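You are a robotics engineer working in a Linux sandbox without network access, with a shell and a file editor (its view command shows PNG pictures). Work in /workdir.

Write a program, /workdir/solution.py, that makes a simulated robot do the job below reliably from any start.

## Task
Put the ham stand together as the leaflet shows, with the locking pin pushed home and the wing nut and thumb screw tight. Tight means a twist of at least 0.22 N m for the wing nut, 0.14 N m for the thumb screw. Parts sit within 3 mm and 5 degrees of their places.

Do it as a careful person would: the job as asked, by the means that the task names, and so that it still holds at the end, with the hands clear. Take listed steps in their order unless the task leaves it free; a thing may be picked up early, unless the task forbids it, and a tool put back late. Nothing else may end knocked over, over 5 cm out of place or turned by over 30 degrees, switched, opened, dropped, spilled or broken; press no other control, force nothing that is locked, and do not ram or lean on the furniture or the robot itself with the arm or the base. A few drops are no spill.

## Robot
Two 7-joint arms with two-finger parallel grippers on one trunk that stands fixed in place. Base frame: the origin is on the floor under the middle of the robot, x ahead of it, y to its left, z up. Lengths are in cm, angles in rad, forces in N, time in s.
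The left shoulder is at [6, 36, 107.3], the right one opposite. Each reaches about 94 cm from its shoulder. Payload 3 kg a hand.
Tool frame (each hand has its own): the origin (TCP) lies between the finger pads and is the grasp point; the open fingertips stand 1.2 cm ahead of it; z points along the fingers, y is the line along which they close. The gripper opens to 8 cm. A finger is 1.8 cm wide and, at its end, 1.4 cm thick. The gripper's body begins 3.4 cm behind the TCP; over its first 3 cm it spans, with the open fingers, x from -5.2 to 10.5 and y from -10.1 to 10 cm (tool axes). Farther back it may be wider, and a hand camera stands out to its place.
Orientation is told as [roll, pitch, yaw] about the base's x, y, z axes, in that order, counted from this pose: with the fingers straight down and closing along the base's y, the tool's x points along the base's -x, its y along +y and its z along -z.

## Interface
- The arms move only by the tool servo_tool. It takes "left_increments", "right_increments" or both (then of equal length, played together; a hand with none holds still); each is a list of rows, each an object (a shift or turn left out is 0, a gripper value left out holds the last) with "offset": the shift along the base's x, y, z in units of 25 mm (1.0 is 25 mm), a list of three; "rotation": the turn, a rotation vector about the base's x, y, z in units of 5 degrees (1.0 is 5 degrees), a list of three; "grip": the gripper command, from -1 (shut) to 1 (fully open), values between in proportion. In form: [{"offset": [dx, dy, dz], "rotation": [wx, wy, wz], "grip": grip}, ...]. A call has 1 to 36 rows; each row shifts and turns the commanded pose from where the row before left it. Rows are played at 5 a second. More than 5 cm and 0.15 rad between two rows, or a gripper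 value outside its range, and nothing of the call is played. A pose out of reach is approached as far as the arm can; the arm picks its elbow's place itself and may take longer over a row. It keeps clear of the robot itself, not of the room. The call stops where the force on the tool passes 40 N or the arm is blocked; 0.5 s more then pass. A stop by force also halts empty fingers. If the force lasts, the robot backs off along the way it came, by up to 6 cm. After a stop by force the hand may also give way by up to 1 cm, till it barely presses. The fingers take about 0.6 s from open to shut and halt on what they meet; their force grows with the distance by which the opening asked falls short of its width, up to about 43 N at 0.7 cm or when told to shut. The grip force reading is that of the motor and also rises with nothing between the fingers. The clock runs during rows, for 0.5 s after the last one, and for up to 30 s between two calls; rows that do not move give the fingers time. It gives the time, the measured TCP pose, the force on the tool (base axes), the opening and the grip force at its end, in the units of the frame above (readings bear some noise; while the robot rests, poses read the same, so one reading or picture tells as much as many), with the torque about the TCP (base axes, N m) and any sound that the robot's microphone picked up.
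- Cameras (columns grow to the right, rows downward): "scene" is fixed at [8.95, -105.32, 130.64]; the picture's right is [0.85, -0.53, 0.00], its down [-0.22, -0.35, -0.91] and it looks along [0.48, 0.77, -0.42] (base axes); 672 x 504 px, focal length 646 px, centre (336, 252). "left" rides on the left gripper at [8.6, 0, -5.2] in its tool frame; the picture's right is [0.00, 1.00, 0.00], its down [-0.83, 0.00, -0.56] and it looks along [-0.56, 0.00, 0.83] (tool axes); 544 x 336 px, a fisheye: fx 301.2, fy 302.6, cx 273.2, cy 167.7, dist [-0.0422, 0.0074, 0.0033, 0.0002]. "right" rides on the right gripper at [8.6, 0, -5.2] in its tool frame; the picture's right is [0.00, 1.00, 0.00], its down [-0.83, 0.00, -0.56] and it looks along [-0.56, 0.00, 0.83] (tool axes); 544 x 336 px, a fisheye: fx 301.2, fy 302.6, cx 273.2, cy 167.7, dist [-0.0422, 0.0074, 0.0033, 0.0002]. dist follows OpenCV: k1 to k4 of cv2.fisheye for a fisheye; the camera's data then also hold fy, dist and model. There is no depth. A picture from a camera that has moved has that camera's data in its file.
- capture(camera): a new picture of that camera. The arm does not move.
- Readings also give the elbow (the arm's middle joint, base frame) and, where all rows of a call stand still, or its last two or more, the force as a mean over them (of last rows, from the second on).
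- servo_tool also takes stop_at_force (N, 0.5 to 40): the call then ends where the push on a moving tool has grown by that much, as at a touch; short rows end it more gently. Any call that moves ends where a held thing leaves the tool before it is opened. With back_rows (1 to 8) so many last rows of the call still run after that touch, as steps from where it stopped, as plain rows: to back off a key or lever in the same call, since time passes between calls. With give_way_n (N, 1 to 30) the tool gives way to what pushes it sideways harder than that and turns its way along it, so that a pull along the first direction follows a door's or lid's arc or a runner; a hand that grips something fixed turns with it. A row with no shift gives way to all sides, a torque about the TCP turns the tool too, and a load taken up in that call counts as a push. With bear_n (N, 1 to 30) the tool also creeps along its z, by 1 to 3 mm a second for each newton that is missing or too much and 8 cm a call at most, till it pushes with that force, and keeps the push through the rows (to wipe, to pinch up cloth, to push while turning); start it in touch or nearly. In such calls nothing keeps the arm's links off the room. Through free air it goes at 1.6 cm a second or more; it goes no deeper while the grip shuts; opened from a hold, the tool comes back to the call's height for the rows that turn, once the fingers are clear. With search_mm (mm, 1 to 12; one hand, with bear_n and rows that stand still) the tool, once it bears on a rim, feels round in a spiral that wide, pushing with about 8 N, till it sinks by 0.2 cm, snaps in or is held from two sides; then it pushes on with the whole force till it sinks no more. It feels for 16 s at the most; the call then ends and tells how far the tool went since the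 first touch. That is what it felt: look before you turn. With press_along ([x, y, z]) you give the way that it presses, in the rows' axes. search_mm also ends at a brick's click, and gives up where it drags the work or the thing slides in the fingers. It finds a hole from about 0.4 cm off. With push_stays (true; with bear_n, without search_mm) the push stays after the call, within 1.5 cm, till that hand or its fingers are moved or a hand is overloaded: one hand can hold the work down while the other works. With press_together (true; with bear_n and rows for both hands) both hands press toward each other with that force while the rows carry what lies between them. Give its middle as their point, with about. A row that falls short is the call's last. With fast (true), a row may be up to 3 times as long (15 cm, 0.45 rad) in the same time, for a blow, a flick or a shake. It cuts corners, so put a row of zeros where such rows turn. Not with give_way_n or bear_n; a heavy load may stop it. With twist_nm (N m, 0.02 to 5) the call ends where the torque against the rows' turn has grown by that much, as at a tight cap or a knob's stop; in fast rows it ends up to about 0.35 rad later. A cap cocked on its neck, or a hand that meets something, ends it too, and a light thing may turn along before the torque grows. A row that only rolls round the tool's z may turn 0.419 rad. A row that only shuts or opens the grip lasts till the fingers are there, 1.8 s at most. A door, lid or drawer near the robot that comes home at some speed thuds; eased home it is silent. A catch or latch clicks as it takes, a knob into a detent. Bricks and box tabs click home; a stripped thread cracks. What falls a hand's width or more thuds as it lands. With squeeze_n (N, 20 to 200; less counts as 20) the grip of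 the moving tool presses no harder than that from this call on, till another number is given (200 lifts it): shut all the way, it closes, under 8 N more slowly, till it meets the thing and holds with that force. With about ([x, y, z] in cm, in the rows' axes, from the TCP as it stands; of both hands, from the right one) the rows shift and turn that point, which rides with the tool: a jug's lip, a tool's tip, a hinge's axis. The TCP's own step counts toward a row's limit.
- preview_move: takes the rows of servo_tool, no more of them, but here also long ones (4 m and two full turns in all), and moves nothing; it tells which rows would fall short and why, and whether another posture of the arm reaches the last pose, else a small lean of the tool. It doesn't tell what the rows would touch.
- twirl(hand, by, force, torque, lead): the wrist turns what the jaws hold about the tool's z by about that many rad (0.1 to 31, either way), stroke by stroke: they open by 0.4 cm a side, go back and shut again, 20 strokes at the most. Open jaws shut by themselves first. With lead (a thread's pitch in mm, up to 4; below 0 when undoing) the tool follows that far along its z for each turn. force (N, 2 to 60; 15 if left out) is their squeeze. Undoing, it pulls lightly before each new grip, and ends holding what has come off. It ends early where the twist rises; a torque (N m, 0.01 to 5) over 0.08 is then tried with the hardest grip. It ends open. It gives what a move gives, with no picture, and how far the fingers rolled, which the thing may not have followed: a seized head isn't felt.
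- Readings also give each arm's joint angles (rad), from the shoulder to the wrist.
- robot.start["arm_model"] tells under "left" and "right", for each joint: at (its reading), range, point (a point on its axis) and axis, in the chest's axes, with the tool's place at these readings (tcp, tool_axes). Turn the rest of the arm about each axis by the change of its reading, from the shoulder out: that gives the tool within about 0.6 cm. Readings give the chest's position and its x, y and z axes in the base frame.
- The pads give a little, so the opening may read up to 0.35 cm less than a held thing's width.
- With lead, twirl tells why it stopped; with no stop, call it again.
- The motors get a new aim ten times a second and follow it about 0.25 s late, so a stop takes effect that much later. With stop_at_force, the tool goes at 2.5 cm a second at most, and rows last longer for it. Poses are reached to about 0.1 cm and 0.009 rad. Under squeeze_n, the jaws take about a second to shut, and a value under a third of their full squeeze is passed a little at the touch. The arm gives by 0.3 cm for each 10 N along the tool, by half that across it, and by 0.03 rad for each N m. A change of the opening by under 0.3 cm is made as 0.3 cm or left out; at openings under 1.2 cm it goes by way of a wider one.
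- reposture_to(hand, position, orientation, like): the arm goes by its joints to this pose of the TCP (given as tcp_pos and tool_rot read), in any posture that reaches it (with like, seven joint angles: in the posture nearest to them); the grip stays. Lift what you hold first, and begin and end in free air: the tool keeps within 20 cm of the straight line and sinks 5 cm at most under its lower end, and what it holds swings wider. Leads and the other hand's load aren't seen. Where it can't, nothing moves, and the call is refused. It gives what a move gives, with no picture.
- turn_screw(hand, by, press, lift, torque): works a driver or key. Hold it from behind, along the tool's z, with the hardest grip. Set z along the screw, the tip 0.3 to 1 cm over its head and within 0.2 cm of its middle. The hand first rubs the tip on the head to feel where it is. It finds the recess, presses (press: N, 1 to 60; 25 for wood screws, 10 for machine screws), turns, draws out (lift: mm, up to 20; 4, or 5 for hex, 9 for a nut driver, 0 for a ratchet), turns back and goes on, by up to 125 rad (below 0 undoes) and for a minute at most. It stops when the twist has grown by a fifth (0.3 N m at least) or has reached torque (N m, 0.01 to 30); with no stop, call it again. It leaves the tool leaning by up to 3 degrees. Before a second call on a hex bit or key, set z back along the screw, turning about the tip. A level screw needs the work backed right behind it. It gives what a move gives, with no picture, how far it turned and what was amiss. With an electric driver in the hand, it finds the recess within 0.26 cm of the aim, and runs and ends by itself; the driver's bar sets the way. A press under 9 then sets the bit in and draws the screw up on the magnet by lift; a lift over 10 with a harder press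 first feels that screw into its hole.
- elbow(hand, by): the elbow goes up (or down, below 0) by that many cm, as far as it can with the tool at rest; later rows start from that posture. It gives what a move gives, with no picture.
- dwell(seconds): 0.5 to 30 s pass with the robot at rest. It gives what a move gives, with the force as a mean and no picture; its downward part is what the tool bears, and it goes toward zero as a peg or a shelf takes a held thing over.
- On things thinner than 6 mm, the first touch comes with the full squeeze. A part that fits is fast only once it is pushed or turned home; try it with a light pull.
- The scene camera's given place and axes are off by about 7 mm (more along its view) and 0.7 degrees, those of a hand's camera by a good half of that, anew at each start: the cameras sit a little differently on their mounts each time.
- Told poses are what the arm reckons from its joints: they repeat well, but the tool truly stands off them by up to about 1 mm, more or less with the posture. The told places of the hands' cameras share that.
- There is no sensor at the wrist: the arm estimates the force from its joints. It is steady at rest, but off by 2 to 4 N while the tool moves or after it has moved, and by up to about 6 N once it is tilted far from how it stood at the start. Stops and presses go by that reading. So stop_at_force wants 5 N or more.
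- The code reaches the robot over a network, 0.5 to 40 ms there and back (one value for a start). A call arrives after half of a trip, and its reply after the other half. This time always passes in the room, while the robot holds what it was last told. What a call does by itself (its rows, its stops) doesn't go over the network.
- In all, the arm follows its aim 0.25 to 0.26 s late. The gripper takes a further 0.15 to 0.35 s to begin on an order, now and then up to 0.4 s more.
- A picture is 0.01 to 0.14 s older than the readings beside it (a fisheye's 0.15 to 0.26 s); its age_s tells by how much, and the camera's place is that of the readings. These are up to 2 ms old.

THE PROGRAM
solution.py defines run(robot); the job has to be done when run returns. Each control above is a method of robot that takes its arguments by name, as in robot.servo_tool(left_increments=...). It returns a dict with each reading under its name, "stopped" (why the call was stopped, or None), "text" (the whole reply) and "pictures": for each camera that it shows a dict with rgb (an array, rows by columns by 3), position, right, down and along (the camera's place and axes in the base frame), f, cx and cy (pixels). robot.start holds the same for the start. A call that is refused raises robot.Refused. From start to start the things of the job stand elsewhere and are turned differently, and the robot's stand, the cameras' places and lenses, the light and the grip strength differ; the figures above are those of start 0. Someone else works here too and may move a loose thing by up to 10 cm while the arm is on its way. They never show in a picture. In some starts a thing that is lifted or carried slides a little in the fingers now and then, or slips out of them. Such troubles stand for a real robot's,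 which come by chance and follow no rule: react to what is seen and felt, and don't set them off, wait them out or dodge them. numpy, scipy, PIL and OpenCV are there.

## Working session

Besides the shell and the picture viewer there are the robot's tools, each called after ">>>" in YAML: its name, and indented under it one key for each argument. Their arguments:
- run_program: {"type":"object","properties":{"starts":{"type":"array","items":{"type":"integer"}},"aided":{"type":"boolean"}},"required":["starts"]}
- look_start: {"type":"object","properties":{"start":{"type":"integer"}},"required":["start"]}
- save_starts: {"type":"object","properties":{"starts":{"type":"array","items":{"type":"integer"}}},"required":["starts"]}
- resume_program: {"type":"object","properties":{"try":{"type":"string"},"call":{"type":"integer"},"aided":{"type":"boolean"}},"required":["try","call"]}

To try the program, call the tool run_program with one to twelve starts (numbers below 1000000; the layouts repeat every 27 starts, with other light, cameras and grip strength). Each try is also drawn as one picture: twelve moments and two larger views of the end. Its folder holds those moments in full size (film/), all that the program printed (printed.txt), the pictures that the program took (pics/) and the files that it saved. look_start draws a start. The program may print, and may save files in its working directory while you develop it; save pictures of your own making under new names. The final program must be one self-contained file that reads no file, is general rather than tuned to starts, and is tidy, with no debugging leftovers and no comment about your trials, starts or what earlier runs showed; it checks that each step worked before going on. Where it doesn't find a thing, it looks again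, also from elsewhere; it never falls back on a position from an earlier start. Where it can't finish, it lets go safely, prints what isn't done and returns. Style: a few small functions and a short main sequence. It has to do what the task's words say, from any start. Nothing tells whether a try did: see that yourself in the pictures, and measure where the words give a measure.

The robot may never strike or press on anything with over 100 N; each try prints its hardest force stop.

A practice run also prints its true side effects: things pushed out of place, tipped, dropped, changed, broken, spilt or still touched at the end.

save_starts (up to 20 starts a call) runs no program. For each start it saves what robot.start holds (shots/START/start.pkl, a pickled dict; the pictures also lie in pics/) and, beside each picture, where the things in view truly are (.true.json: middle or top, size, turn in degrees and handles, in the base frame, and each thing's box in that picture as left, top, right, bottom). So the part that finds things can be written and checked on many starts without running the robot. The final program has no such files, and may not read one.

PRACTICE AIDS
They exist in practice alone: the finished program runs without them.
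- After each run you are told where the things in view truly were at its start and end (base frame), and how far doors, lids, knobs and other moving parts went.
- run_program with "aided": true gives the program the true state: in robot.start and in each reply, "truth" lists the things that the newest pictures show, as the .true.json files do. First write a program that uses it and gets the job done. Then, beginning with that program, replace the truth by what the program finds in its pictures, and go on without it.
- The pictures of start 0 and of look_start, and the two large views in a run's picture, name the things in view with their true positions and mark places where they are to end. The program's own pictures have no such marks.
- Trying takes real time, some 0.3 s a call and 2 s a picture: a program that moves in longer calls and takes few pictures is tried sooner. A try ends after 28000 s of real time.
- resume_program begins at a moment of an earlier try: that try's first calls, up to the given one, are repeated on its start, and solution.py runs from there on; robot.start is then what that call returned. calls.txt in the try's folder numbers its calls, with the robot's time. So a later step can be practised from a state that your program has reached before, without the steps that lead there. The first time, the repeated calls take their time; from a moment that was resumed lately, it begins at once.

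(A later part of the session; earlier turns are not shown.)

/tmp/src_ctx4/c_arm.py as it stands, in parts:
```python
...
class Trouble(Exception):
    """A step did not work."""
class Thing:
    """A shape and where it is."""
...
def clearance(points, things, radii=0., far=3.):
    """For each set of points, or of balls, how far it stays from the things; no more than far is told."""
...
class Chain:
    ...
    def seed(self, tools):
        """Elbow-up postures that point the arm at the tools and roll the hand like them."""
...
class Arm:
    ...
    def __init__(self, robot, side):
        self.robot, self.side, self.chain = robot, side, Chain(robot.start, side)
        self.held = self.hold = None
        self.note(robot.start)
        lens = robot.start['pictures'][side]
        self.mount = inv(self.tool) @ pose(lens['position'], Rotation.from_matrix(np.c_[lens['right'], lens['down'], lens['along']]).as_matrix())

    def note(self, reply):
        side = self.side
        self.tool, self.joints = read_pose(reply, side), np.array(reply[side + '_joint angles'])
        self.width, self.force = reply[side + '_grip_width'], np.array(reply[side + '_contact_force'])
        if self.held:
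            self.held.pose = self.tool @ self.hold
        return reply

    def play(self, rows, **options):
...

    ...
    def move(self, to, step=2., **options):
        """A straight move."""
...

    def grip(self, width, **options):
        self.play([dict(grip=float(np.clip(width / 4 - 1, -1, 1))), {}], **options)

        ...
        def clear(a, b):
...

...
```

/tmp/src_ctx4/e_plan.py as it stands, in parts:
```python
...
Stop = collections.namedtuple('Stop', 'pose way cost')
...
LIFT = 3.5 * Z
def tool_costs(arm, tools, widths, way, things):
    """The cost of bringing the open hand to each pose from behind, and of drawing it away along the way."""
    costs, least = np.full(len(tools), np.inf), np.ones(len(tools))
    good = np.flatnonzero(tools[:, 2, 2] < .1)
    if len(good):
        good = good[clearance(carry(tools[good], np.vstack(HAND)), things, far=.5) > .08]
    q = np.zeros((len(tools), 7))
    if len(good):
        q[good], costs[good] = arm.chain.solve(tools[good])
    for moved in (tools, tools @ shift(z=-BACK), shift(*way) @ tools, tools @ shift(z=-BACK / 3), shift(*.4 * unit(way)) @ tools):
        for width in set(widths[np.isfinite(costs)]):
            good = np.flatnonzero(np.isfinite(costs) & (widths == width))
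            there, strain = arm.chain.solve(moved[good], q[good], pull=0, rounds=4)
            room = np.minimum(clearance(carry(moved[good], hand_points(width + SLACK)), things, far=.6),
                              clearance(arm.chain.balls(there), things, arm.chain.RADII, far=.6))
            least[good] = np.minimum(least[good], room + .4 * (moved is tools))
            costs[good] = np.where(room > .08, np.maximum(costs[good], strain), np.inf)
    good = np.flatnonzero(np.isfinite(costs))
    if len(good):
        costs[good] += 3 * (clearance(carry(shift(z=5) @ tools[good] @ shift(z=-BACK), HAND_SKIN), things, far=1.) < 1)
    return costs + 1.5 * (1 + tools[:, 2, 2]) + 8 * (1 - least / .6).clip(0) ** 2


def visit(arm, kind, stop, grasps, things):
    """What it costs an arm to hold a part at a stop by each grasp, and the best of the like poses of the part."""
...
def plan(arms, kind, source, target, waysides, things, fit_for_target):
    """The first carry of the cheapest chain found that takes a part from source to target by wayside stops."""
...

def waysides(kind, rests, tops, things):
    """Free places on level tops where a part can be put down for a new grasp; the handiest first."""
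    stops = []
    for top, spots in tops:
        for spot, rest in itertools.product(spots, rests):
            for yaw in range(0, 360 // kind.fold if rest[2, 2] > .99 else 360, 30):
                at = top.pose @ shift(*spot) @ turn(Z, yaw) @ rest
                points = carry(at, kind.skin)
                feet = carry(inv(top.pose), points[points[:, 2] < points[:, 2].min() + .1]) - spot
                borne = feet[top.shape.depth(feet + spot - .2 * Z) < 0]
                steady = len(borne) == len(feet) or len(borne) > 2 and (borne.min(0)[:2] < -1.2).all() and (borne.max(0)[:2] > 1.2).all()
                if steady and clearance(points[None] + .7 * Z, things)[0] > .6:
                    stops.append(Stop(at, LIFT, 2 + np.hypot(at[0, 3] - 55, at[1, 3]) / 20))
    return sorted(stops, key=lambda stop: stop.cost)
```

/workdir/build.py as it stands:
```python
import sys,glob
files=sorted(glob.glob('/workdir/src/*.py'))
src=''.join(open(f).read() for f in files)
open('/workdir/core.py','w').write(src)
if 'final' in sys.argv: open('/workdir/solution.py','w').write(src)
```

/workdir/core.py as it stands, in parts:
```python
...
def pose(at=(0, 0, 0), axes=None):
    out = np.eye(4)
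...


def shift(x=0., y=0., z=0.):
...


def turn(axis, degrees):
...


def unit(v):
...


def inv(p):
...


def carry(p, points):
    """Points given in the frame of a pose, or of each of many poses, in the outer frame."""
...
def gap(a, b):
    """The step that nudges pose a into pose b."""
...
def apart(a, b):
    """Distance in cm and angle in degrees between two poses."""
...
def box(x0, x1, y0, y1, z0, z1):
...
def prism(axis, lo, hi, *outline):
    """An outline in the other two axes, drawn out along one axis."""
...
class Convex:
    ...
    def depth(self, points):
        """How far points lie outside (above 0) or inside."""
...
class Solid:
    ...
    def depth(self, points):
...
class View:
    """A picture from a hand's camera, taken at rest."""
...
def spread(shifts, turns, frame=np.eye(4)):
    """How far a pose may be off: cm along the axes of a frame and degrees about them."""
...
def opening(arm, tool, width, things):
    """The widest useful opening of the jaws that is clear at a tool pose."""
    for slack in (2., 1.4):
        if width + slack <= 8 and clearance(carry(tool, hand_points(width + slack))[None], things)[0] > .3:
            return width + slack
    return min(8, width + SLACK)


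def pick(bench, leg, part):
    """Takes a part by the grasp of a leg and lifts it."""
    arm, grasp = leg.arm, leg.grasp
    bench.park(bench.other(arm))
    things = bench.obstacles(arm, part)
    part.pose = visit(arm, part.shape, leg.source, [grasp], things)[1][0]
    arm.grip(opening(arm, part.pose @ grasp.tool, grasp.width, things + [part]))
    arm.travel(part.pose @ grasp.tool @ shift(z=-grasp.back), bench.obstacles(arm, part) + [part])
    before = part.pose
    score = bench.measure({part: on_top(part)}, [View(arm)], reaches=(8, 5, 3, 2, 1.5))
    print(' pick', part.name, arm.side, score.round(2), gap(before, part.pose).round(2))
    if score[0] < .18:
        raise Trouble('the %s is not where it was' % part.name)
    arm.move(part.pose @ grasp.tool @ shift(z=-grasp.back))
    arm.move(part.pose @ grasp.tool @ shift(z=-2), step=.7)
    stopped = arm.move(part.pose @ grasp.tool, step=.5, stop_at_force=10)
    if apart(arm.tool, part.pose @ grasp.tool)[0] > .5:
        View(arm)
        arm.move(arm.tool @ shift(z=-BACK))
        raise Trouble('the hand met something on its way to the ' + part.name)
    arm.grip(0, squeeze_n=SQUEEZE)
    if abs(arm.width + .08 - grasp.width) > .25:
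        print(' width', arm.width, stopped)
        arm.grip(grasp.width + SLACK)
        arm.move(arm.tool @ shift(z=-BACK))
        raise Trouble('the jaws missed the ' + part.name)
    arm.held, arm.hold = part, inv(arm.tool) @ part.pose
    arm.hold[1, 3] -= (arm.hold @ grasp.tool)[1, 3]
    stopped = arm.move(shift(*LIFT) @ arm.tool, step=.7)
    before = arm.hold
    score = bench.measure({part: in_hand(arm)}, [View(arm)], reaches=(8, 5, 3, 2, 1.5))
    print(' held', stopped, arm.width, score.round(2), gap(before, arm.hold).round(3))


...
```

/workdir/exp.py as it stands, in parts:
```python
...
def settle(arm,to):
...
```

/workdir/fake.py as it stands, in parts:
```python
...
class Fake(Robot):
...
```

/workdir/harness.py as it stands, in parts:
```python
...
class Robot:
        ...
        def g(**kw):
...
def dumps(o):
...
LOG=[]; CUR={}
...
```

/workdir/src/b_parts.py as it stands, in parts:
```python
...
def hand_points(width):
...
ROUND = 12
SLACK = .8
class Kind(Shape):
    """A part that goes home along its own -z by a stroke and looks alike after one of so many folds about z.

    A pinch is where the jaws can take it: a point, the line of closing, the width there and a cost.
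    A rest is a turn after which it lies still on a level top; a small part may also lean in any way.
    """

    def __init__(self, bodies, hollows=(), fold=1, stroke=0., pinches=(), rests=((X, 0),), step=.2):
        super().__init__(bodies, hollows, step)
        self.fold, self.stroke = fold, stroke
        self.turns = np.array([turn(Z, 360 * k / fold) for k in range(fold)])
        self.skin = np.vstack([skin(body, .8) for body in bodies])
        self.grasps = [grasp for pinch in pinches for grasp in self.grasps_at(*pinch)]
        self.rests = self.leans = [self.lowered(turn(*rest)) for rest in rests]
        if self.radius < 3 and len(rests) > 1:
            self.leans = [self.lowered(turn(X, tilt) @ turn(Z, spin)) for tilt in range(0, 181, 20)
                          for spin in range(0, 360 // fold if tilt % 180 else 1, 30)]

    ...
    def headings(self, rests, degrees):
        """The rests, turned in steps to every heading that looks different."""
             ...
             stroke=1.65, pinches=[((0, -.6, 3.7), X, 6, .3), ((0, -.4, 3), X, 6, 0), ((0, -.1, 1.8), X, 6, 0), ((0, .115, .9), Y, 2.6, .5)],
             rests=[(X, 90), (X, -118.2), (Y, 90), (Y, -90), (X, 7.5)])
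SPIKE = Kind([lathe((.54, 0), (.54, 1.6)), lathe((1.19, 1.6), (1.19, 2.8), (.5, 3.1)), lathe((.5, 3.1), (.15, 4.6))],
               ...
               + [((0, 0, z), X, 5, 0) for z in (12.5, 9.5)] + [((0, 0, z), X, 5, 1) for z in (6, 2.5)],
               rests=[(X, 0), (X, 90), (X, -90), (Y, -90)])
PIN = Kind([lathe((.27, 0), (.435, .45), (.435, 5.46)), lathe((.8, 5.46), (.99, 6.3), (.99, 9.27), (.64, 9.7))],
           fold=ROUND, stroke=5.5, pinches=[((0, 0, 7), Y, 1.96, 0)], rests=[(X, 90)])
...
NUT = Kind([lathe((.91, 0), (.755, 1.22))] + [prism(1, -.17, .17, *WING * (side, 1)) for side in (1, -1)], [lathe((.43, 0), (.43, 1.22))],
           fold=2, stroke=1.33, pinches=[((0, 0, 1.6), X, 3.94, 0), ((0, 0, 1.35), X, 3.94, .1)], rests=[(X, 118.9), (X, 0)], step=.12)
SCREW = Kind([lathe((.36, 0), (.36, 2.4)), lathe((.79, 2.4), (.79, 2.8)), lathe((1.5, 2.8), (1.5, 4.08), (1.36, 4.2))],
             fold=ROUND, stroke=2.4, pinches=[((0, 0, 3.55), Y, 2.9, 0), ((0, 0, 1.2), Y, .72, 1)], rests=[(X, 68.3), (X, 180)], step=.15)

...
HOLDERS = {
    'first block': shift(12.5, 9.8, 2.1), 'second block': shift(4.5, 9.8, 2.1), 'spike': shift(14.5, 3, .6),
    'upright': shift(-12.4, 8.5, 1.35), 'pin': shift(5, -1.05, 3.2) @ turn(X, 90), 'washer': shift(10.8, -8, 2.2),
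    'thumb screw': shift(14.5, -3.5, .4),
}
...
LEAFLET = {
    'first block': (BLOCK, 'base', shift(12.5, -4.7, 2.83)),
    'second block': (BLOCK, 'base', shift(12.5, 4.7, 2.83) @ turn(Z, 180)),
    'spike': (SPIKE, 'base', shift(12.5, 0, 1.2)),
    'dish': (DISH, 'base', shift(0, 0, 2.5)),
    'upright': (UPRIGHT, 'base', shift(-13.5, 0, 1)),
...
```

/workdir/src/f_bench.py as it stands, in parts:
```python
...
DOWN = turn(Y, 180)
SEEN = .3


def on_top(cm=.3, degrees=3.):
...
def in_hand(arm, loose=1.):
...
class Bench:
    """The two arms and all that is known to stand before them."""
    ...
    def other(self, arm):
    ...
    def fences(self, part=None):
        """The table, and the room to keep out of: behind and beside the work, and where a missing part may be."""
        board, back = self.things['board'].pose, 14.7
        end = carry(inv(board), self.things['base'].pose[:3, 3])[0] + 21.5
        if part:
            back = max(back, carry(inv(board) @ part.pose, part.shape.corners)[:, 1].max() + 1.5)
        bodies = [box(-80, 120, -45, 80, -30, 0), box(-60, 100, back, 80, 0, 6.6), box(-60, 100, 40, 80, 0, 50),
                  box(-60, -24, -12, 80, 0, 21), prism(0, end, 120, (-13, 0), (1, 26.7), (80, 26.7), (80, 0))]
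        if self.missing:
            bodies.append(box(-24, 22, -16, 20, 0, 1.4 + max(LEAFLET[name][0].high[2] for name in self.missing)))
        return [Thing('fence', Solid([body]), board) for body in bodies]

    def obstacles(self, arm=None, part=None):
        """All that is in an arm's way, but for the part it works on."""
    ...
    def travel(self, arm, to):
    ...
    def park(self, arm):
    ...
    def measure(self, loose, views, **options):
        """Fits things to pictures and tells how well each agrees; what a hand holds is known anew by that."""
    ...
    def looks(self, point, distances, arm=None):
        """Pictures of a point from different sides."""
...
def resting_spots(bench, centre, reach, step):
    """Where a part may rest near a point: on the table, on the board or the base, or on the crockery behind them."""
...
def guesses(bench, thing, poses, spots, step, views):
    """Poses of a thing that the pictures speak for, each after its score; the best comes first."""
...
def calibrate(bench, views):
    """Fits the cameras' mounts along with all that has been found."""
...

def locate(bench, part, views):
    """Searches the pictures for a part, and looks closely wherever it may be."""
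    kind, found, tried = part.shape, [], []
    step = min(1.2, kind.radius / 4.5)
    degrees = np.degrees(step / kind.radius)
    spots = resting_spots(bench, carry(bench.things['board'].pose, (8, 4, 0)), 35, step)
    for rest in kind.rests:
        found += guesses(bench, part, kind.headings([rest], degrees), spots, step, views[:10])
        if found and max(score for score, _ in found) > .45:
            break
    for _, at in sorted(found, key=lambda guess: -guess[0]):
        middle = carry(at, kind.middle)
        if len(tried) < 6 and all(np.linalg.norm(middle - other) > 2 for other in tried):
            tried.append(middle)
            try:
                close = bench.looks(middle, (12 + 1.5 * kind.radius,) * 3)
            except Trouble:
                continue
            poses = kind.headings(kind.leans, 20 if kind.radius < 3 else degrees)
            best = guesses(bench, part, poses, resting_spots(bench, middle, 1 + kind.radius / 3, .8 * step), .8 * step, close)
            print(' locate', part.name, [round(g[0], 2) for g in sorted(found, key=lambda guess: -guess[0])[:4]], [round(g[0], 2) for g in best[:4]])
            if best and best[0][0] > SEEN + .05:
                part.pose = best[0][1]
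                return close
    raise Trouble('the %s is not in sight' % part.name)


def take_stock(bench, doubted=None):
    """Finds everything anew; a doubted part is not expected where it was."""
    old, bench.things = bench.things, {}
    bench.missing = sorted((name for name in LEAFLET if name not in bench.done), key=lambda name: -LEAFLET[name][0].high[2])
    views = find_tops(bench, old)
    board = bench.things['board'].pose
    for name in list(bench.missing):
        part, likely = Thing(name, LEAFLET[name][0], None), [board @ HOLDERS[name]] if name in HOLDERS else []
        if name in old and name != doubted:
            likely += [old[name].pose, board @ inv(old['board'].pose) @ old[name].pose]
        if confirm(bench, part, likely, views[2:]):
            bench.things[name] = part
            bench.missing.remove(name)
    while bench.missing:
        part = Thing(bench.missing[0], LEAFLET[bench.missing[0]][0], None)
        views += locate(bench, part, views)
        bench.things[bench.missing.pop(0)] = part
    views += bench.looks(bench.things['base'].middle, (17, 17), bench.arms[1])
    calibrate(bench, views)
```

View /tmp/a.png

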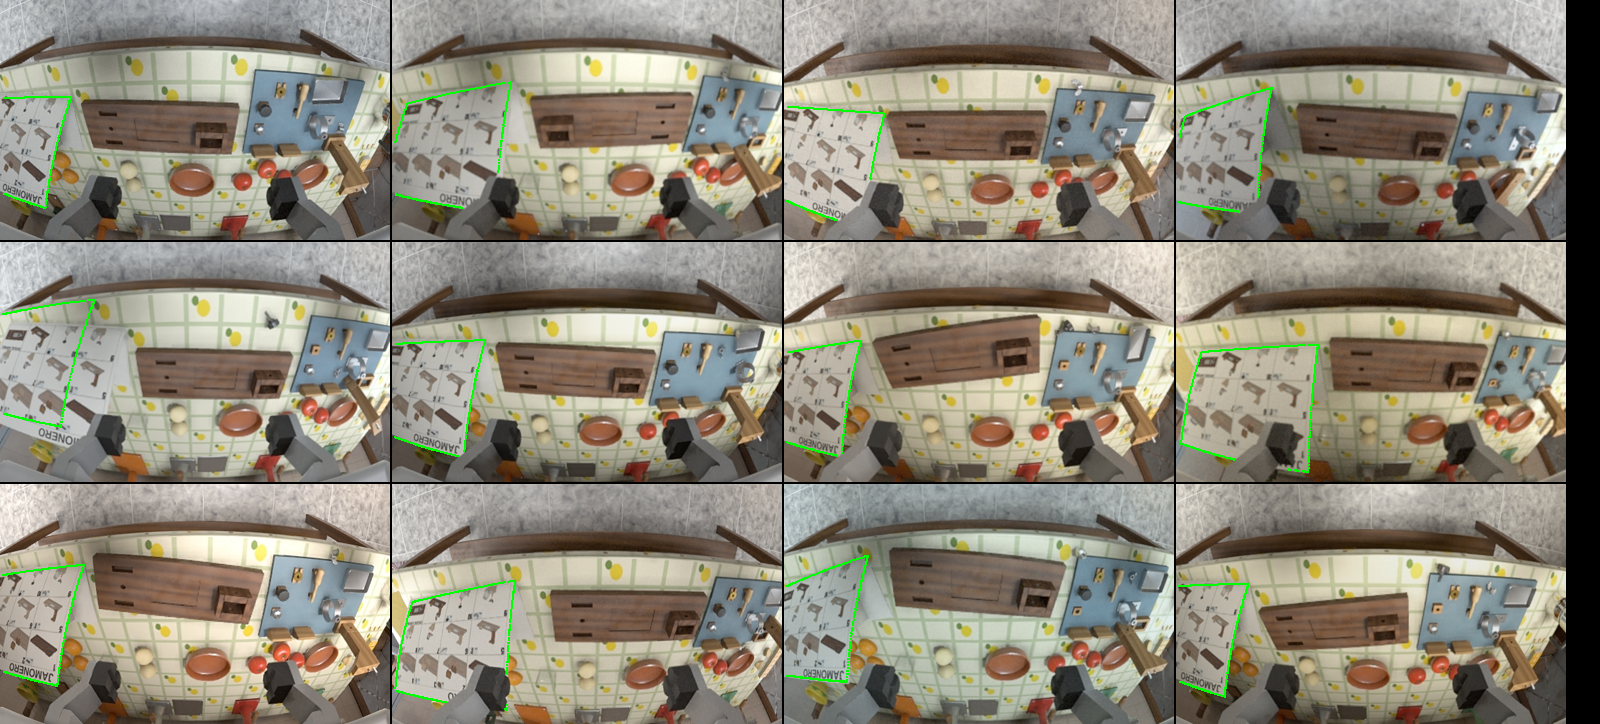

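```bash
cd /workdir; cat runs/023*/solution.py; echo ------; cat runs/024*/solution.py; cat runs/024*/printed.txt | tail -30; echo ------; cat runs/017*/solution.py;  tail -22 runs/017*/printed.txt | cut -c1-220
```

```text
import sys; sys.path.insert(0,'/workdir')
from exp import *
@main
def run(robot):
    bench=unsnap(robot,'016',171); CUR['bench']=bench; T=bench.things
    arm=bench.arms[0]
    for a in bench.arms: a.note(robot.start)
    part=arm.held; goal=T['upright'].pose@LEAFLET['wing nut'][2]@turn(Z,90); at=lambda z:goal@shift(z=z)@inv(arm.hold)
    if abs(rel(goal,part)[5])>90: goal=goal@turn(Z,180)
    tz=lambda:robot.last[arm.side+'_wrist_torque'][2]
    def tzm(n=3): return round(np.mean([tz()]+[arm.note(robot.dwell(seconds=.5)) and tz() for _ in range(n)]),2)
    settle(arm,at(1.55)); arm.play([{}]*8,bear_n=5); release(bench,arm)
    seatp=T['upright'].pose@LEAFLET['wing nut'][2]
    arm,yaw=turner(bench,seatp@shift(z=2.5),[180],45,part); bench.park(bench.other(arm)); arm.grip(5.4)
    tool=lambda h,a:seatp@shift(z=1.7+h)@turn(Z,yaw+a)@DOWN
    spin=lambda deg,n:[dict(rotation=list(arm.tool[:3,2]*deg/n/5))]*n
    def back(an,h):
        g=gap(arm.tool@turn(Z,-an),tool(h,40)); arm.play([dict(grip=.35)]+spin(-an,4)+[dict(offset=list(g[:3]/2.5),rotation=list(np.degrees(g[3:])/5))])
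    bench.travel(arm,tool(4.5,40)); bench.measure({T['upright']:spread((.2,.2,.1),.7),part:spread(.2,3)},[View(arm)]); seatp=T['upright'].pose@LEAFLET['wing nut'][2]
    h=.85; arm.move(tool(h,40),step=1)
    for k in range(40):
        h=max(0,h-.032); a=arm.tool; c=robot.last.get('clock',0)
        st=arm.play([dict(grip=-1)]+spin(80,4 if k<19 else 10),squeeze_n=30,twist_nm=.45)['stopped']; an=apart(a,arm.tool)[1]; print(k,c,arm.width,round(an),arm.force,tz())
        if st and 'torque' in st and h<.3: print('mean',tzm()); break
        back(an,h)
        if k%6==5 or k>22: View(arm); print(truth(robot,'wing nut'))
    View(arm); print(truth(robot,'wing nut')); snap(robot,bench,'tight')
    for sq,lim in ((30,.6),(60,1.),(100,2.5)):
        back(an,0); View(arm); print(truth(robot,'wing nut')); t0=tzm(); arm.grip(0,squeeze_n=sq); print('w',arm.width,t0,tzm()); a=arm.tool
        for k in range(12):
            arm.play(spin(5,1)); an=apart(a,arm.tool)[1]; t=tzm(1); print(round(an),round(t-t0,2),arm.width,end=' | ')
            if t-t0>lim: break
        View(arm); print(truth(robot,'wing nut'),truth(robot,'ham stand base'))
    arm.grip(5.4); arm.move(shift(z=4)@arm.tool); part.pose=seatp; snap(robot,bench,'nut done')
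------
import sys; sys.path.insert(0,'/workdir')
from exp import *
@main
def run(robot):
    bench=unsnap(robot,'023',271); CUR['bench']=bench; T=bench.things
    arm=bench.arms[1]; part=T['wing nut']; arm.note(robot.dwell(seconds=.5))
    tz=lambda:robot.last[arm.side+'_wrist_torque'][2]
    def tzm(n=3): return round(np.mean([tz()]+[arm.note(robot.dwell(seconds=.5)) and tz() for _ in range(n)]),2)
    seatp=T['upright'].pose@LEAFLET['wing nut'][2]
    tool=lambda h,a:seatp@shift(z=1.7+h)@turn(Z,180+a)@DOWN
    spin=lambda deg,n:[dict(rotation=list(arm.tool[:3,2]*deg/n/5))]*n
    for sq,lim in ((30,.5),(30,.5),(30,.5),(60,1.),(100,2.5)):
        arm.grip(5.4); arm.move(tool(0,40)); View(arm); print(truth(robot,'wing nut')); t0=tzm(); arm.grip(0,squeeze_n=sq); print('w',sq,arm.width,t0,tzm()); a=arm.tool
        for k in range(13):
            arm.play(spin(6,1)); an=apart(a,arm.tool)[1]; t=tzm(1); print(round(an),round(t-t0,2),arm.width,end=' | ')
            if t-t0>lim: break
        View(arm); print(truth(robot,'wing nut'),truth(robot,'ham stand base'),truth(robot,'upright arm'))
    arm.grip(5.4); arm.move(shift(z=3)@arm.tool); part.pose=seatp; snap(robot,bench,'nut done')
[([73.4, -0.9, 103.0], 157.0, 0)]
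w 30 1.53 -0.32 -0.26
5 0.39 1.56 | 11 0.42 1.57 | 17 0.58 1.58 | [([73.4, -0.9, 103.0], 145.0, 0)] [([73.0, -15.0, 83.5], -91.0, 0)] [([73.3, -3.8, 92.0], -92.0, 0)]
[([73.4, -0.9, 103.0], 145.0, 0)]
w 30 1.52 -0.08 -0.14
6 -0.28 1.48 | 12 0.13 1.51 | 17 0.42 1.57 | 23 0.64 1.59 | [([73.4, -0.9, 103.0], 139.0, 0)] [([73.0, -15.0, 83.5], -91.0, 0)] [([73.3, -3.8, 92.0], -92.0, 0)]
[([73.4, -0.9, 103.0], 139.0, 0)]
w 30 1.57 -0.21 -0.23
6 -0.03 1.51 | 12 0.21 1.48 | 17 0.06 1.5 | 23 0.49 1.58 | 29 0.87 1.61 | [([73.4, -0.9, 103.0], 134.0, 0)] [([73.0, -15.0, 83.5], -91.0, 0)] [([73.3, -3.8, 92.0], -92.0, 0)]
[([73.4, -0.9, 103.0], 134.0, 0)]
w 60 1.61 -0.03 -0.08
6 -0.12 1.56 | 12 -0.03 1.51 | 18 0.14 1.51 | 23 0.23 1.56 | 29 0.41 1.66 | 34 0.61 1.69 | 40 0.89 1.71 | 46 0.97 1.77 | 52 1.13 1.85 | [([73.4, -0.9, 103.0], 115.0, 0)] [([73.0, -15.0, 83.5], -91.0, 0)] [([73.3, -3.9, 92.0], -92.0, 0)]
   [367 servo_tool] right hand out of reach, approached as far as the arm can: row 1 (row 1: the arm is stretched; short by 0.0 cm and 0.052 rad)
[([73.4, -0.9, 103.0], 114.0, 0)]
w 100 1.57 -0.24 -0.22
6 0.15 1.59 | 12 0.2 1.59 | 18 -0.02 1.59 | 24 0.08 1.56 | 30 -0.02 1.51 | 36 -0.04 1.48 | 42 0.36 1.5 | 47 0.51 1.56 | 52 1.1 1.72 | 57 1.18 1.93 | 63 1.54 2.01 | 69 1.62 2.09 | 75 1.66 2.17 | [([73.3, -1.0, 103.0], 98.0, 0)] [([72.7, -15.1, 83.5], -93.0, 0)] [([73.2, -4.0, 92.0], -94.0, 0)]
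   [406 servo_tool] right hand out of reach, approached as far as the arm can: row 1 (row 1: the arm is stretched; short by 0.0 cm and 0.07 rad)
== snap 407 nut done
real 252s
------
import sys; sys.path.insert(0,'/workdir')
from exp import *
@main
def run(robot):
    bench=unsnap(robot,'016',58); CUR['bench']=bench; T=bench.things
    print(apart(bench.arms[0].tool,read_pose(robot.start,'left')))
    for a in bench.arms: a.note(robot.start)
    arm,goal=bring(bench,'pin'); part=arm.held; o=bench.other(arm)
    bench.look(o,carry(goal,(0,0,6)),20); hold_down(bench,o); View(o)
    at=lambda z:goal@shift(z=z)@inv(arm.hold)
    settle(arm,at(5.7)); print(' over',rel(goal,part),arm.force); z=5.7
    while z>-.6:
        z-=.45; r=arm.play([dict(offset=list(-goal[:3,2]*.15/2.5))]*3+[{}]*3); o.note(r); print('%.2f'%z,rel(goal,part),arm.force,o.force,o.tool[:3,3])
        if r['stopped']: break
    View(o); View(arm); print(arm.width)
    done(bench,arm,goal); o.grip(5); o.move(o.tool@shift(z=-5)); bench.park(arm)
    print(bench.measure({part:spread(.3,2),T['base']:on_top(0)},[bench.look(o,part.middle,18)]),rel(T['base'].pose@LEAFLET['pin'][2],part))
[0.432] [-0.085 -0.026 -0.     0.     0.006  0.001]
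 pressed 3.0 [-1.1  0.6 -0.5] [-5.7  3.3 24.7] [ 0.01   0.    -0.01  -0.003 -0.005 -0.002]
 over [-0.06 -0.01  5.7  -0.11  0.2   0.19] [-7.  -4.   2.3]
5.25 [-0.06 -0.01  5.33  0.    0.32  0.19] [-10.5  -5.4   2.9] [-4.8  3.3 24.4] [ 72.96  -0.44 100.17]
4.80 [-0.09  0.02  4.93  0.    0.32  0.19] [-13.5  -5.4   1.3] [-4.5  3.3 24. ] [ 72.96  -0.44 100.17]
4.35 [-0.09  0.03  4.54  0.    0.32  0.19] [-14.3  -5.3   2.2] [-4.3  3.  24.3] [ 72.97  -0.44 100.17]
3.90 [-0.11  0.01  4.09 -0.05  0.32  0.29] [-11.9  -7.5   2.5] [-4.3  3.2 24. ] [ 72.97  -0.44 100.16]
3.45 [-0.1  -0.01  3.65 -0.17  0.32  0.29] [-11.4  -6.5   1.8] [-4.1  3.2 23.7] [ 72.97  -0.44 100.16]
3.00 [-0.08  0.    3.14  0.06  0.31  0.29] [-12.   -6.7   1. ] [-4.3  3.3 24.4] [ 72.98  -0.44 100.16]
2.55 [-0.09 -0.05  2.65 -0.05  0.32  0.29] [-11.9  -6.2   2.6] [-3.7  3.3 23. ] [ 72.98  -0.44 100.16]
2.10 [-0.11 -0.06  2.22 -0.11  0.31  0.39] [-12.3  -7.2   2. ] [-3.6  3.3 23.6] [ 72.99  -0.44 100.16]
1.65 [-0.12 -0.04  1.8  -0.05  0.32  0.29] [-15.4  -8.4   1.6] [-3.5  3.1 24.3] [ 72.99  -0.44 100.15]
1.20 [-0.13 -0.05  1.4   0.    0.43  0.39] [-12.7  -9.1   3.2] [-2.6  3.1 22.7] [ 73.    -0.45 100.16]
0.75 [-0.09 -0.03  1.17  0.06  0.2   0.29] [-12.9  -8.3   1.7] [-3.1  3.  24.3] [ 73.    -0.45 100.16]
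0.30 [-0.09 -0.03  1.15  0.06  0.2   0.29] [-12.3  -8.3   1.8] [-3.7  4.5 24.6] [ 73.01  -0.45 100.15]
-0.15 [-0.09 -0.03  1.13  0.06  0.2   0.29] [-11.6  -8.    1.4] [-3.2  4.5 24.2] [ 73.01  -0.45 100.15]
-0.60 [-0.1  -0.02  1.11  0.06  0.2   0.29] [-11.2  -7.9   1.5] [-3.1  4.5 23.3] [ 73.01  -0.45 100.15]
1.9
 after pin [0.169] [-0.03 -0.09  0.03 -0.21  0.    0.01]
== snap 117 pin
[0.234 0.392] [-0.01  0.   -0.26 -0.19 -0.45 90.22]
real 182s
```

```bash
cd /workdir; python - <<'E'
s=open('src/f_bench.py').read()
s=s.replace("""[:3, 3])[0] + 21.5
""","""[:3, 3])[0] + 22.4
""")
s=s.replace("""                  box(-60, -24, -12, 80, 0, 21), prism(0, end, 120, (-13, 0), (1, 26.7), (80, 26.7), (80, 0))]
""","""                  box(-60, -24, -12, 80, 0, 21), prism(0, end, 120, (-13.5, 0), (.5, 26.7), (9.5, 26.7), (-4.5, 0)),
                  prism(0, end + 6, 120, (-15, 0), (-1, 26.7), (80, 26.7), (80, 0))]
""")
a=s.index("def locate("); b=s.index("def take_stock(")
s=s[:a]+'''def scrutinize(bench, part, at, step):
    """Looks closely where a part may be: the best score, its pose and the pictures."""
    kind, part.pose = part.shape, at
    try:
        views = bench.looks(part.middle, (12 + 1.5 * kind.radius,) * 3)
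    except Trouble:
        return 0, at, []
    spots = resting_spots(bench, part.middle, 1 + kind.radius / 3, step)
    found = [(bench.measure({part: spread(step, np.degrees(step / kind.radius))}, views)[0], part.pose)]
    found += guesses(bench, part, kind.headings(kind.leans, min(20, np.degrees(step / kind.radius))), spots, step, views)
    print(' close', part.name, np.round([g[0] for g in found], 2))
    return *max(found, key=lambda guess: guess[0]), views


def locate(bench, part, views, last):
    """Finds a part where it was last, or else anywhere; tells the pictures that it took of it."""
    kind, found = part.shape, []
    step = min(1.2, kind.radius / 4.5)
    tried = [scrutinize(bench, part, at, .8 * step) for at in last]
    spots = resting_spots(bench, carry(bench.things['board'].pose, (10, 4, 0)), 38 + 20 * len(last), step)
    for rest in kind.rests:
        if all(guess[0] < SURE for guess in tried + found):
            found += guesses(bench, part, kind.headings([rest], np.degrees(step / kind.radius)), spots, step, views)
    for _, at in sorted(found, key=lambda guess: -guess[0]):
        if len(tried) < 6 and all(score < SURE and np.linalg.norm(carry(at - other, kind.middle)) > 2 for score, other, _ in tried):
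            tried.append(scrutinize(bench, part, at, .8 * step))
    score, part.pose, close = max(tried, key=lambda guess: guess[0], default=(0, None, None))
    if score < SEEN:
        raise Trouble('the %s is not in sight' % part.name)
    return close


'''+s[b:]
s=s.replace("SEEN = .3\n","SEEN, SURE = .3, .42\n")
s=s.replace("if name in old and name != doubted:","if name in old and name != doubted:")
s=s.replace("""        part = Thing(bench.missing[0], LEAFLET[bench.missing[0]][0], None)
        views += locate(bench, part, views)
""","""        part = Thing(bench.missing[0], LEAFLET[bench.missing[0]][0], None)
        views += locate(bench, part, views[:10], [old[part.name].pose] if part.name in old else [])
""")
s=s.replace("    views += bench.looks(bench.things['base'].middle, (17, 17), bench.arms[1])\n    calibrate(bench, views)\n","    calibrate(bench, views + bench.looks(bench.things['base'].middle, (17, 17), bench.arms[1]))\n")
open('src/f_bench.py','w').write(s)

s=open('src/c_arm.py').read()
s=s.replace('''    def grip(self, width, **options):''','''    def settle(self, to):
        """Goes to a pose near by as exactly as the joints' steps allow."""
        for _ in range(5):
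            self.move(to, step=.4)
            if apart(self.tool, to)[0] < .045:
                break

    def bear(self, way, newtons, rows=8, **options):
        """Creeps on till the hand pushes with a force."""
        return self.play([{}] * rows, bear_n=newtons, press_along=list(way), **options)

    def grip(self, width, **options):''')
s=s.replace("self.held = self.hold = None\n","self.held = self.hold = self.leg = None\n        self.shunned = []\n")
open('src/c_arm.py','w').write(s)

s=open('src/e_plan.py').read()
s=s.replace("""    return costs + 1.5 * (1 + tools[:, 2, 2])""","""    for tool in arm.shunned:
        costs += 5 * np.exp(-((tools - tool) ** 2 * (4, 4, 4, .05)).sum((1, 2)))
    return costs + 1.5 * (1 + tools[:, 2, 2])""")
a=s.index("def waysides(")
s=s[:a]+'''def waysides(kind, tops, things):
    """Free places on level tops where a part can be put down for a new grasp; the handiest first."""
    stops = []
    for top, spots in tops:
        for spot, rest in itertools.product(spots, kind.headings(kind.rests[:kind.steady], 30)):
            at = top.pose @ shift(*spot) @ rest
            points = carry(at, kind.skin)
            feet = carry(inv(top.pose), points[points[:, 2] < points[:, 2].min() + .1]) - spot
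            borne = feet[top.shape.depth(feet + spot - .2 * Z) < 0]
            steady = len(borne) == len(feet) or len(borne) > 2 and (borne.min(0)[:2] < -1.2).all() and (borne.max(0)[:2] > 1.2).all()
            if steady and clearance(points[None] + .7 * Z, things)[0] > .6:
                stops.append(Stop(at, LIFT, 2 + np.hypot(at[0, 3] - 55, at[1, 3]) / 20))
    return sorted(stops, key=lambda stop: stop.cost)
'''
open('src/e_plan.py','w').write(s)
s=open('src/b_parts.py').read()
s=s.replace("rests=((X, 0),), step=.2):","rests=((X, 0),), steady=1, step=.2):").replace("self.fold, self.stroke = fold, stroke","self.fold, self.stroke, self.steady = fold, stroke, steady")
s=s.replace("a small part may also lean in any way.","a small part may also lean in any way.\n    The first so many rests are steady enough to put it down in.")
s=s.replace("(Y, -90), (X, 7.5)])","(Y, -90), (X, 7.5)], steady=4)").replace("(X, -90), (Y, -90)])","(X, -90), (Y, -90)], steady=3)").replace("rests=[(X, 118.9), (X, 0)],","rests=[(X, 118.9), (X, 0)], steady=2,").replace("rests=[(X, 68.3), (X, 180)],","rests=[(X, 68.3), (X, 180)], steady=2,")
open('src/b_parts.py','w').write(s)
E
cat > src/g_steps.py <<'E'


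# ---------------------------------------------------------------- carrying

SQUEEZE = 40


def opening(tool, width, things):
    """The widest useful opening of the jaws that is clear at a tool pose."""
    for slack in (2., 1.4):
        if width + slack <= 8 and clearance(carry(tool, hand_points(width + slack))[None], things)[0] > .3:
            return width + slack
    return min(8, width + SLACK)


def level(part):
    """Of the like poses of a lying round part, takes the one whose line of closing is level."""
    axis = part.pose[:3, 2]
    if part.shape.fold == ROUND and abs(axis[2]) < .95:
        across = unit(np.cross(Z, axis))
        part.pose = pose(part.pose[:3, 3], np.c_[np.cross(across, axis), across, axis])


def check_hold(bench, arm, loose=1.):
    """Sees how the held part sits in the jaws."""
    before = arm.hold
    score, = bench.measure({arm.held: in_hand(arm, loose)}, [View(arm)])
    print('  hold', arm.width, round(score, 2), gap(before, arm.hold).round(2))
    if arm.width < arm.leg.grasp.width - .5:
        raise Trouble('the %s has slipped out' % arm.held.name)


def pick(bench, leg, part):
    """Takes a part by the grasp of a leg and lifts it."""
    arm, grasp = leg.arm, leg.grasp
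    bench.park(bench.other(arm))
    things = bench.obstacles(arm, part)
    part.pose = visit(arm, part.shape, leg.source, [grasp], things)[1][0]
    arm.shunned.append(part.pose @ grasp.tool)
    arm.grip(opening(part.pose @ grasp.tool, grasp.width, things + [part]))
    arm.travel(part.pose @ grasp.tool @ shift(z=-grasp.back), things + [part])
    before = part.pose
    score, = bench.measure({part: on_top(.3, np.degrees(.3 / part.shape.radius))}, [View(arm)])
    print(' pick', part.name, arm.side, round(score, 2), gap(before, part.pose).round(2))
    if score < .22:
        raise Trouble('the %s is not where it was' % part.name)
    tool = part.pose @ grasp.tool
    arm.move(tool @ shift(z=-grasp.back))
    arm.move(tool @ shift(z=-2), step=.7)
    arm.move(tool, step=.5, stop_at_force=10)
    if apart(arm.tool, tool)[0] > .5:
        raise Trouble('the hand met something on its way to the ' + part.name)
    arm.grip(0, squeeze_n=SQUEEZE)
    if abs(arm.width + .08 - grasp.width) > .25:
        raise Trouble('the jaws missed the ' + part.name)
    arm.held, arm.hold, arm.leg = part, inv(arm.tool) @ part.pose, leg
    arm.hold[1, 3] -= (arm.hold @ grasp.tool)[1, 3]
    arm.move(shift(*leg.source.way) @ arm.tool, step=.7)
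    check_hold(bench, arm)


def withdraw(bench, arm, part):
    """Opens the jaws and draws the hand back from a part."""
    arm.held = None
    arm.grip(opening(arm.tool, arm.width + .1, bench.obstacles(arm)))
    points = carry(inv(arm.tool) @ part.pose, part.shape.skin)
    arm.move(arm.tool @ shift(z=min(-3.5, points[abs(points[:, 0]) < 2.2, 2].min(initial=0) - 2.5)), step=1)


def hover(bench, arm, stop, receiver, over):
    """Brings the held part so far over a stop, by the look of both, and tells where it is to go."""
    part = arm.held
    place = inv(receiver.pose) @ visit(arm, part.shape, stop, [arm.leg.grasp], bench.obstacles(arm))[1][0]
    way = unit(stop.way)
    bench.travel(arm, shift(*stop.way) @ receiver.pose @ place @ inv(arm.hold))
    for loose in (1.5, .5):
        before = arm.hold, receiver.pose
        free = spread((.15, .15, .05), .6) if receiver.name in LEAFLET else on_top(.15, .6)
        scores = bench.measure({part: in_hand(arm, loose), receiver: free}, [View(arm)])
        print('  hover', scores.round(2), gap(before[0], arm.hold).round(2), gap(before[1], receiver.pose).round(2))
        arm.move(shift(*way * (over + .3)) @ receiver.pose @ place @ inv(arm.hold), step=.5)
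    return receiver.pose @ place


def lower(arm, goal, way, over):
    """Lowers the held part to a pose, feeling round if it lands on a rim; tells how far above that it stays."""
    def height():
        return (arm.held.pose - goal)[:3, 3] @ way

    arm.settle(shift(*way * (over + .2)) @ goal @ inv(arm.hold))
    if arm.move(shift(*way * -.1) @ goal @ inv(arm.hold), step=.2, stop_at_force=6) and height() > .5:
        arm.bear(-way, 5)
        print('  landed', round(height(), 2))
        if height() > max(.3, over - .5):
            arm.bear(-way, 6, rows=2, search_mm=3)
        arm.move(shift(*way * -.1) @ goal @ inv(arm.hold), step=.2, stop_at_force=8)
    print('  lowered', (inv(goal) @ arm.held.pose)[:3, 3].round(2))
    return height()


def put_down(bench, arm, stop):
    """Leaves the held part at a stop on the board or the base."""
    part = arm.held
    top = min((bench.things[name] for name in ('board', 'base')), key=lambda top: clearance(stop.pose[None, None, :3, 3], [top], far=50.))
    over = part.shape.stroke if part.name in HOLDERS and apart(stop.pose, top.pose @ HOLDERS[part.name])[0] < .5 else .3
    goal = hover(bench, arm, stop, top, over)
    lower(arm, goal, Z, over)
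    part.pose = goal
    withdraw(bench, arm, part)
    before = part.pose
    score, = bench.measure({part: on_top(.4, np.degrees(.5 / part.shape.radius))}, [View(arm)])
    print('  put', round(score, 2), gap(before, part.pose).round(2))


def stops_for(bench, part, things):
    """Where a part can wait for a new grasp."""
    board, base = bench.things['board'], bench.things['base']
    tops = [(board, [(x, y, 1.4) for x in (-14, -7, 0, 7, 14) for y in (-11, -4, 3)]),
            (base, [(x, y, 2.8) for x in (-18, -8, 0, 8) for y in (-5.6, 5.6)] + [(0, 0, 2.55), (8, 0, 2.8)])]
    return [Stop(board.pose @ HOLDERS[part.name], LIFT, 2)] * (part.shape is SCREW) + waysides(part.shape, tops, things)


def fetch(bench, part, target, arms=None, apt=lambda grasp: True):
    """Gets a part into a hand by a grasp that suits its target, with stops on the way if need be; tells the arm."""
    for _ in range(4):
        level(part)
        things = bench.obstacles(None, part)
        leg = plan(bench.arms, part.shape, Stop(part.pose, LIFT, 0), target, stops_for(bench, part, things), things, apt)
        pick(bench, leg, part)
        if leg.target is target:
            return leg.arm
        put_down(bench, leg.arm, leg.target)
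    raise Trouble('the %s gets no nearer to its place' % part.name)
E
python build.py; cat > t8.py <<'E'
"offline: plans every carry of a layout"
from fake import *
import contextlib
core.rough_fit=lambda*a:0
_pick=core.pick
def pick(bench,leg,part):
    leg.arm.robot.want=leg.grasp.width; CUR['txt']+=leg.arm.side[0]; _pick(bench,leg,part); CUR['txt']+='%.0f(%.0f)'%(np.degrees(np.arccos(-leg.arm.tool[2,2].clip(-1,1))),leg.cost)
core.pick=pick
names=[n for n in LEAFLET if n[:3] in sys.argv[1] or sys.argv[1]=='all']
for s in map(int,sys.argv[2:]):
    robot=Fake(s); bench=Bench(robot); seed(bench,s); t0=time.time(); CUR['txt']=''
    with contextlib.redirect_stdout(io.StringIO()):
      for n,(kind,on,place) in LEAFLET.items():
        part=bench.things[n]; G=bench.things[on].pose@place; way=kind.stroke+1.2
        if kind is NUT: G=G@turn(Z,90)
        if kind is PIN: G=G@shift(z=3.3); way-=3.3
        try:
            if n in names:
                CUR['txt']+=' '+n[:3]+':'; target=Stop(G,G[:3,2]*way,0)
                arm=fetch(bench,part,target); goal=hover(bench,arm,target,bench.things[on],way-1.2); arm.move(goal@inv(arm.hold)); withdraw(bench,arm,part)
        except Trouble as e:
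            CUR['txt']+='FAIL(%s@%s)'%(str(e)[:22],'/'.join(f.name for f in traceback.extract_tb(e.__traceback__)[2:4])); open('/tmp/fail_%d_%s.pkl'%(s,n[:3]),'wb').write(dumps((bench,robot.s)))
            for a in bench.arms: a.held=None; robot.s.update({k:v for k,v in robot.start.items() if k.startswith(a.side)}); a.note(robot.s)
        part.pose=bench.things[on].pose@place
        for a in bench.arms: a.shunned=[]
    print(s,'%.0fs'%(time.time()-t0),CUR['txt'],flush=True); LOG.clear()
E
export OMP_NUM_THREADS=1; (timeout 560 python t8.py all 2 8 12 19 > /tmp/o1 2>&1 & timeout 560 python t8.py all 4 22 25 24 26 > /tmp/o2 2>&1; wait); cat /tmp/o1 /tmp/o2
```

```text
Traceback (most recent call last):
  File "/workdir/t8.py", line 20, in <module>
    arm=fetch(bench,part,target); goal=hover(bench,arm,target,bench.things[on],way-1.2); arm.move(goal@inv(arm.hold)); withdraw(bench,arm,part)
  File "/workdir/core.py", line 1188, in fetch
    leg = plan(bench.arms, part.shape, Stop(part.pose, LIFT, 0), target, stops_for(bench, part, things), things, apt)
                                                                         ~~~~~~~~~^^^^^^^^^^^^^^^^^^^^^
  File "/workdir/core.py", line 1180, in stops_for
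    return [Stop(board.pose @ HOLDERS[part.name], LIFT, 2)] * (part.shape is SCREW) + waysides(part.shape, tops, things)
                              ~~~~~~~^^^^^^^^^^^
KeyError: 'dish'
Traceback (most recent call last):
  File "/workdir/t8.py", line 20, in <module>
    arm=fetch(bench,part,target); goal=hover(bench,arm,target,bench.things[on],way-1.2); arm.move(goal@inv(arm.hold)); withdraw(bench,arm,part)
  File "/workdir/core.py", line 1188, in fetch
    leg = plan(bench.arms, part.shape, Stop(part.pose, LIFT, 0), target, stops_for(bench, part, things), things, apt)
                                                                         ~~~~~~~~~^^^^^^^^^^^^^^^^^^^^^
  File "/workdir/core.py", line 1180, in stops_for
    return [Stop(board.pose @ HOLDERS[part.name], LIFT, 2)] * (part.shape is SCREW) + waysides(part.shape, tops, things)
                              ~~~~~~~^^^^^^^^^^^
KeyError: 'dish'
```

```bash
cd /workdir; python - <<'E'
s=open('src/g_steps.py').read()
s=s.replace("""    return [Stop(board.pose @ HOLDERS[part.name], LIFT, 2)] * (part.shape is SCREW) + waysides(part.shape, tops, things)
""","""    holder = [Stop(board.pose @ HOLDERS[part.name], LIFT, 3)] if part.shape in (SCREW, PIN) else []
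    return holder + waysides(part.shape, tops, things)
""")
open('src/g_steps.py','w').write(s)
E
python build.py; export OMP_NUM_THREADS=1; (timeout 560 python t8.py all 2 8 12 19 > /tmp/o1 2>&1 & timeout 560 python t8.py all 4 22 25 24 26 > /tmp/o2 2>&1; wait); cat /tmp/o1 /tmp/o2
```

```text
2 42s  fir:l0(4) sec:l30(4) spi:l0(1) dis:l0(2) upr:l0(3)r0(1) pin:FAIL(no way to grasp it and@plan) col:r15(2) was:r0(4) win:FAIL(no way to grasp it and@plan) thu:r0(1)
/workdir/core.py:441: UserWarning: Gimbal lock detected. Setting third angle to zero since it is not possible to uniquely determine all angles.
  stopped = self.play([dict(offset=list(s[:3] / 2.5), rotation=list(np.degrees(s[3:]) / 5)) for s in steps], **options)['stopped']
/workdir/core.py:461: UserWarning: Gimbal lock detected. Setting third angle to zero since it is not possible to uniquely determine all angles.
  self.play([dict(grip=float(np.clip(width / 4 - 1, -1, 1))), {}], **options)
8 44s  fir:FAIL(no way to grasp it and@plan) sec:FAIL(no way to grasp it and@plan) spi:r0(3) dis:r15(4) upr:l15(1) pin:r15(4) col:r30(1) was:r0(4) win:FAIL(no way to grasp it and@plan) thu:l21(5)
12 57s  fir:FAIL(no way to grasp it and@plan) sec:FAIL(no way to grasp it and@plan) spi:r15(5) dis:l15(5)r0(1) upr:FAIL(no way to grasp it and@plan) pin:r15(4) col:l15(3) was:r0(4) win:FAIL(no way to grasp it and@plan) thu:r15(1)
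19 60s  fir:FAIL(no way to grasp it and@plan) sec:FAIL(no way to grasp it and@plan) spi:r15(5) dis:l15(5)r0(1) upr:FAIL(no way to grasp it and@plan) pin:r15(4) col:l30(3) was:r15(6) win:FAIL(no way to grasp it and@plan) thu:r15(1)
4 57s  fir:l0(4) sec:l0(4) spi:l0(1) dis:l0(1) upr:l15(1) pin:FAIL(no way to grasp it and@plan) col:l15(1) was:r0(4) win:FAIL(no way to grasp it and@plan) thu:r0(1)
22 39s  fir:l0(4) sec:l0(4) spi:l0(1) dis:l0(2) upr:l45(3) pin:FAIL(no way to grasp it and@plan) col:l0(3)r0(1) was:r0(4) win:FAIL(no way to grasp it and@plan) thu:r0(1)
25 53s  fir:r0(4) sec:l15(4) spi:r0(1) dis:r0(1) upr:r60(3) pin:FAIL(no way to grasp it and@plan) col:r0(1) was:r0(4) win:FAIL(no way to grasp it and@plan) thu:r0(1)
24 28s  fir:l45(8) sec:FAIL(no way to grasp it and@plan) spi:r0(1) dis:r15(2) upr:l0(1) pin:r15(4) col:r15(1) was:r0(4) win:r15(1) thu:r15(1)
26 64s  fir:FAIL(no way to grasp it and@plan) sec:FAIL(no way to grasp it and@plan) spi:r0(3) dis:r0(1) upr:l45(4) pin:l15(5) col:r15(1) was:r0(4) win:FAIL(no way to grasp it and@plan) thu:r31(10)r38(1)
```

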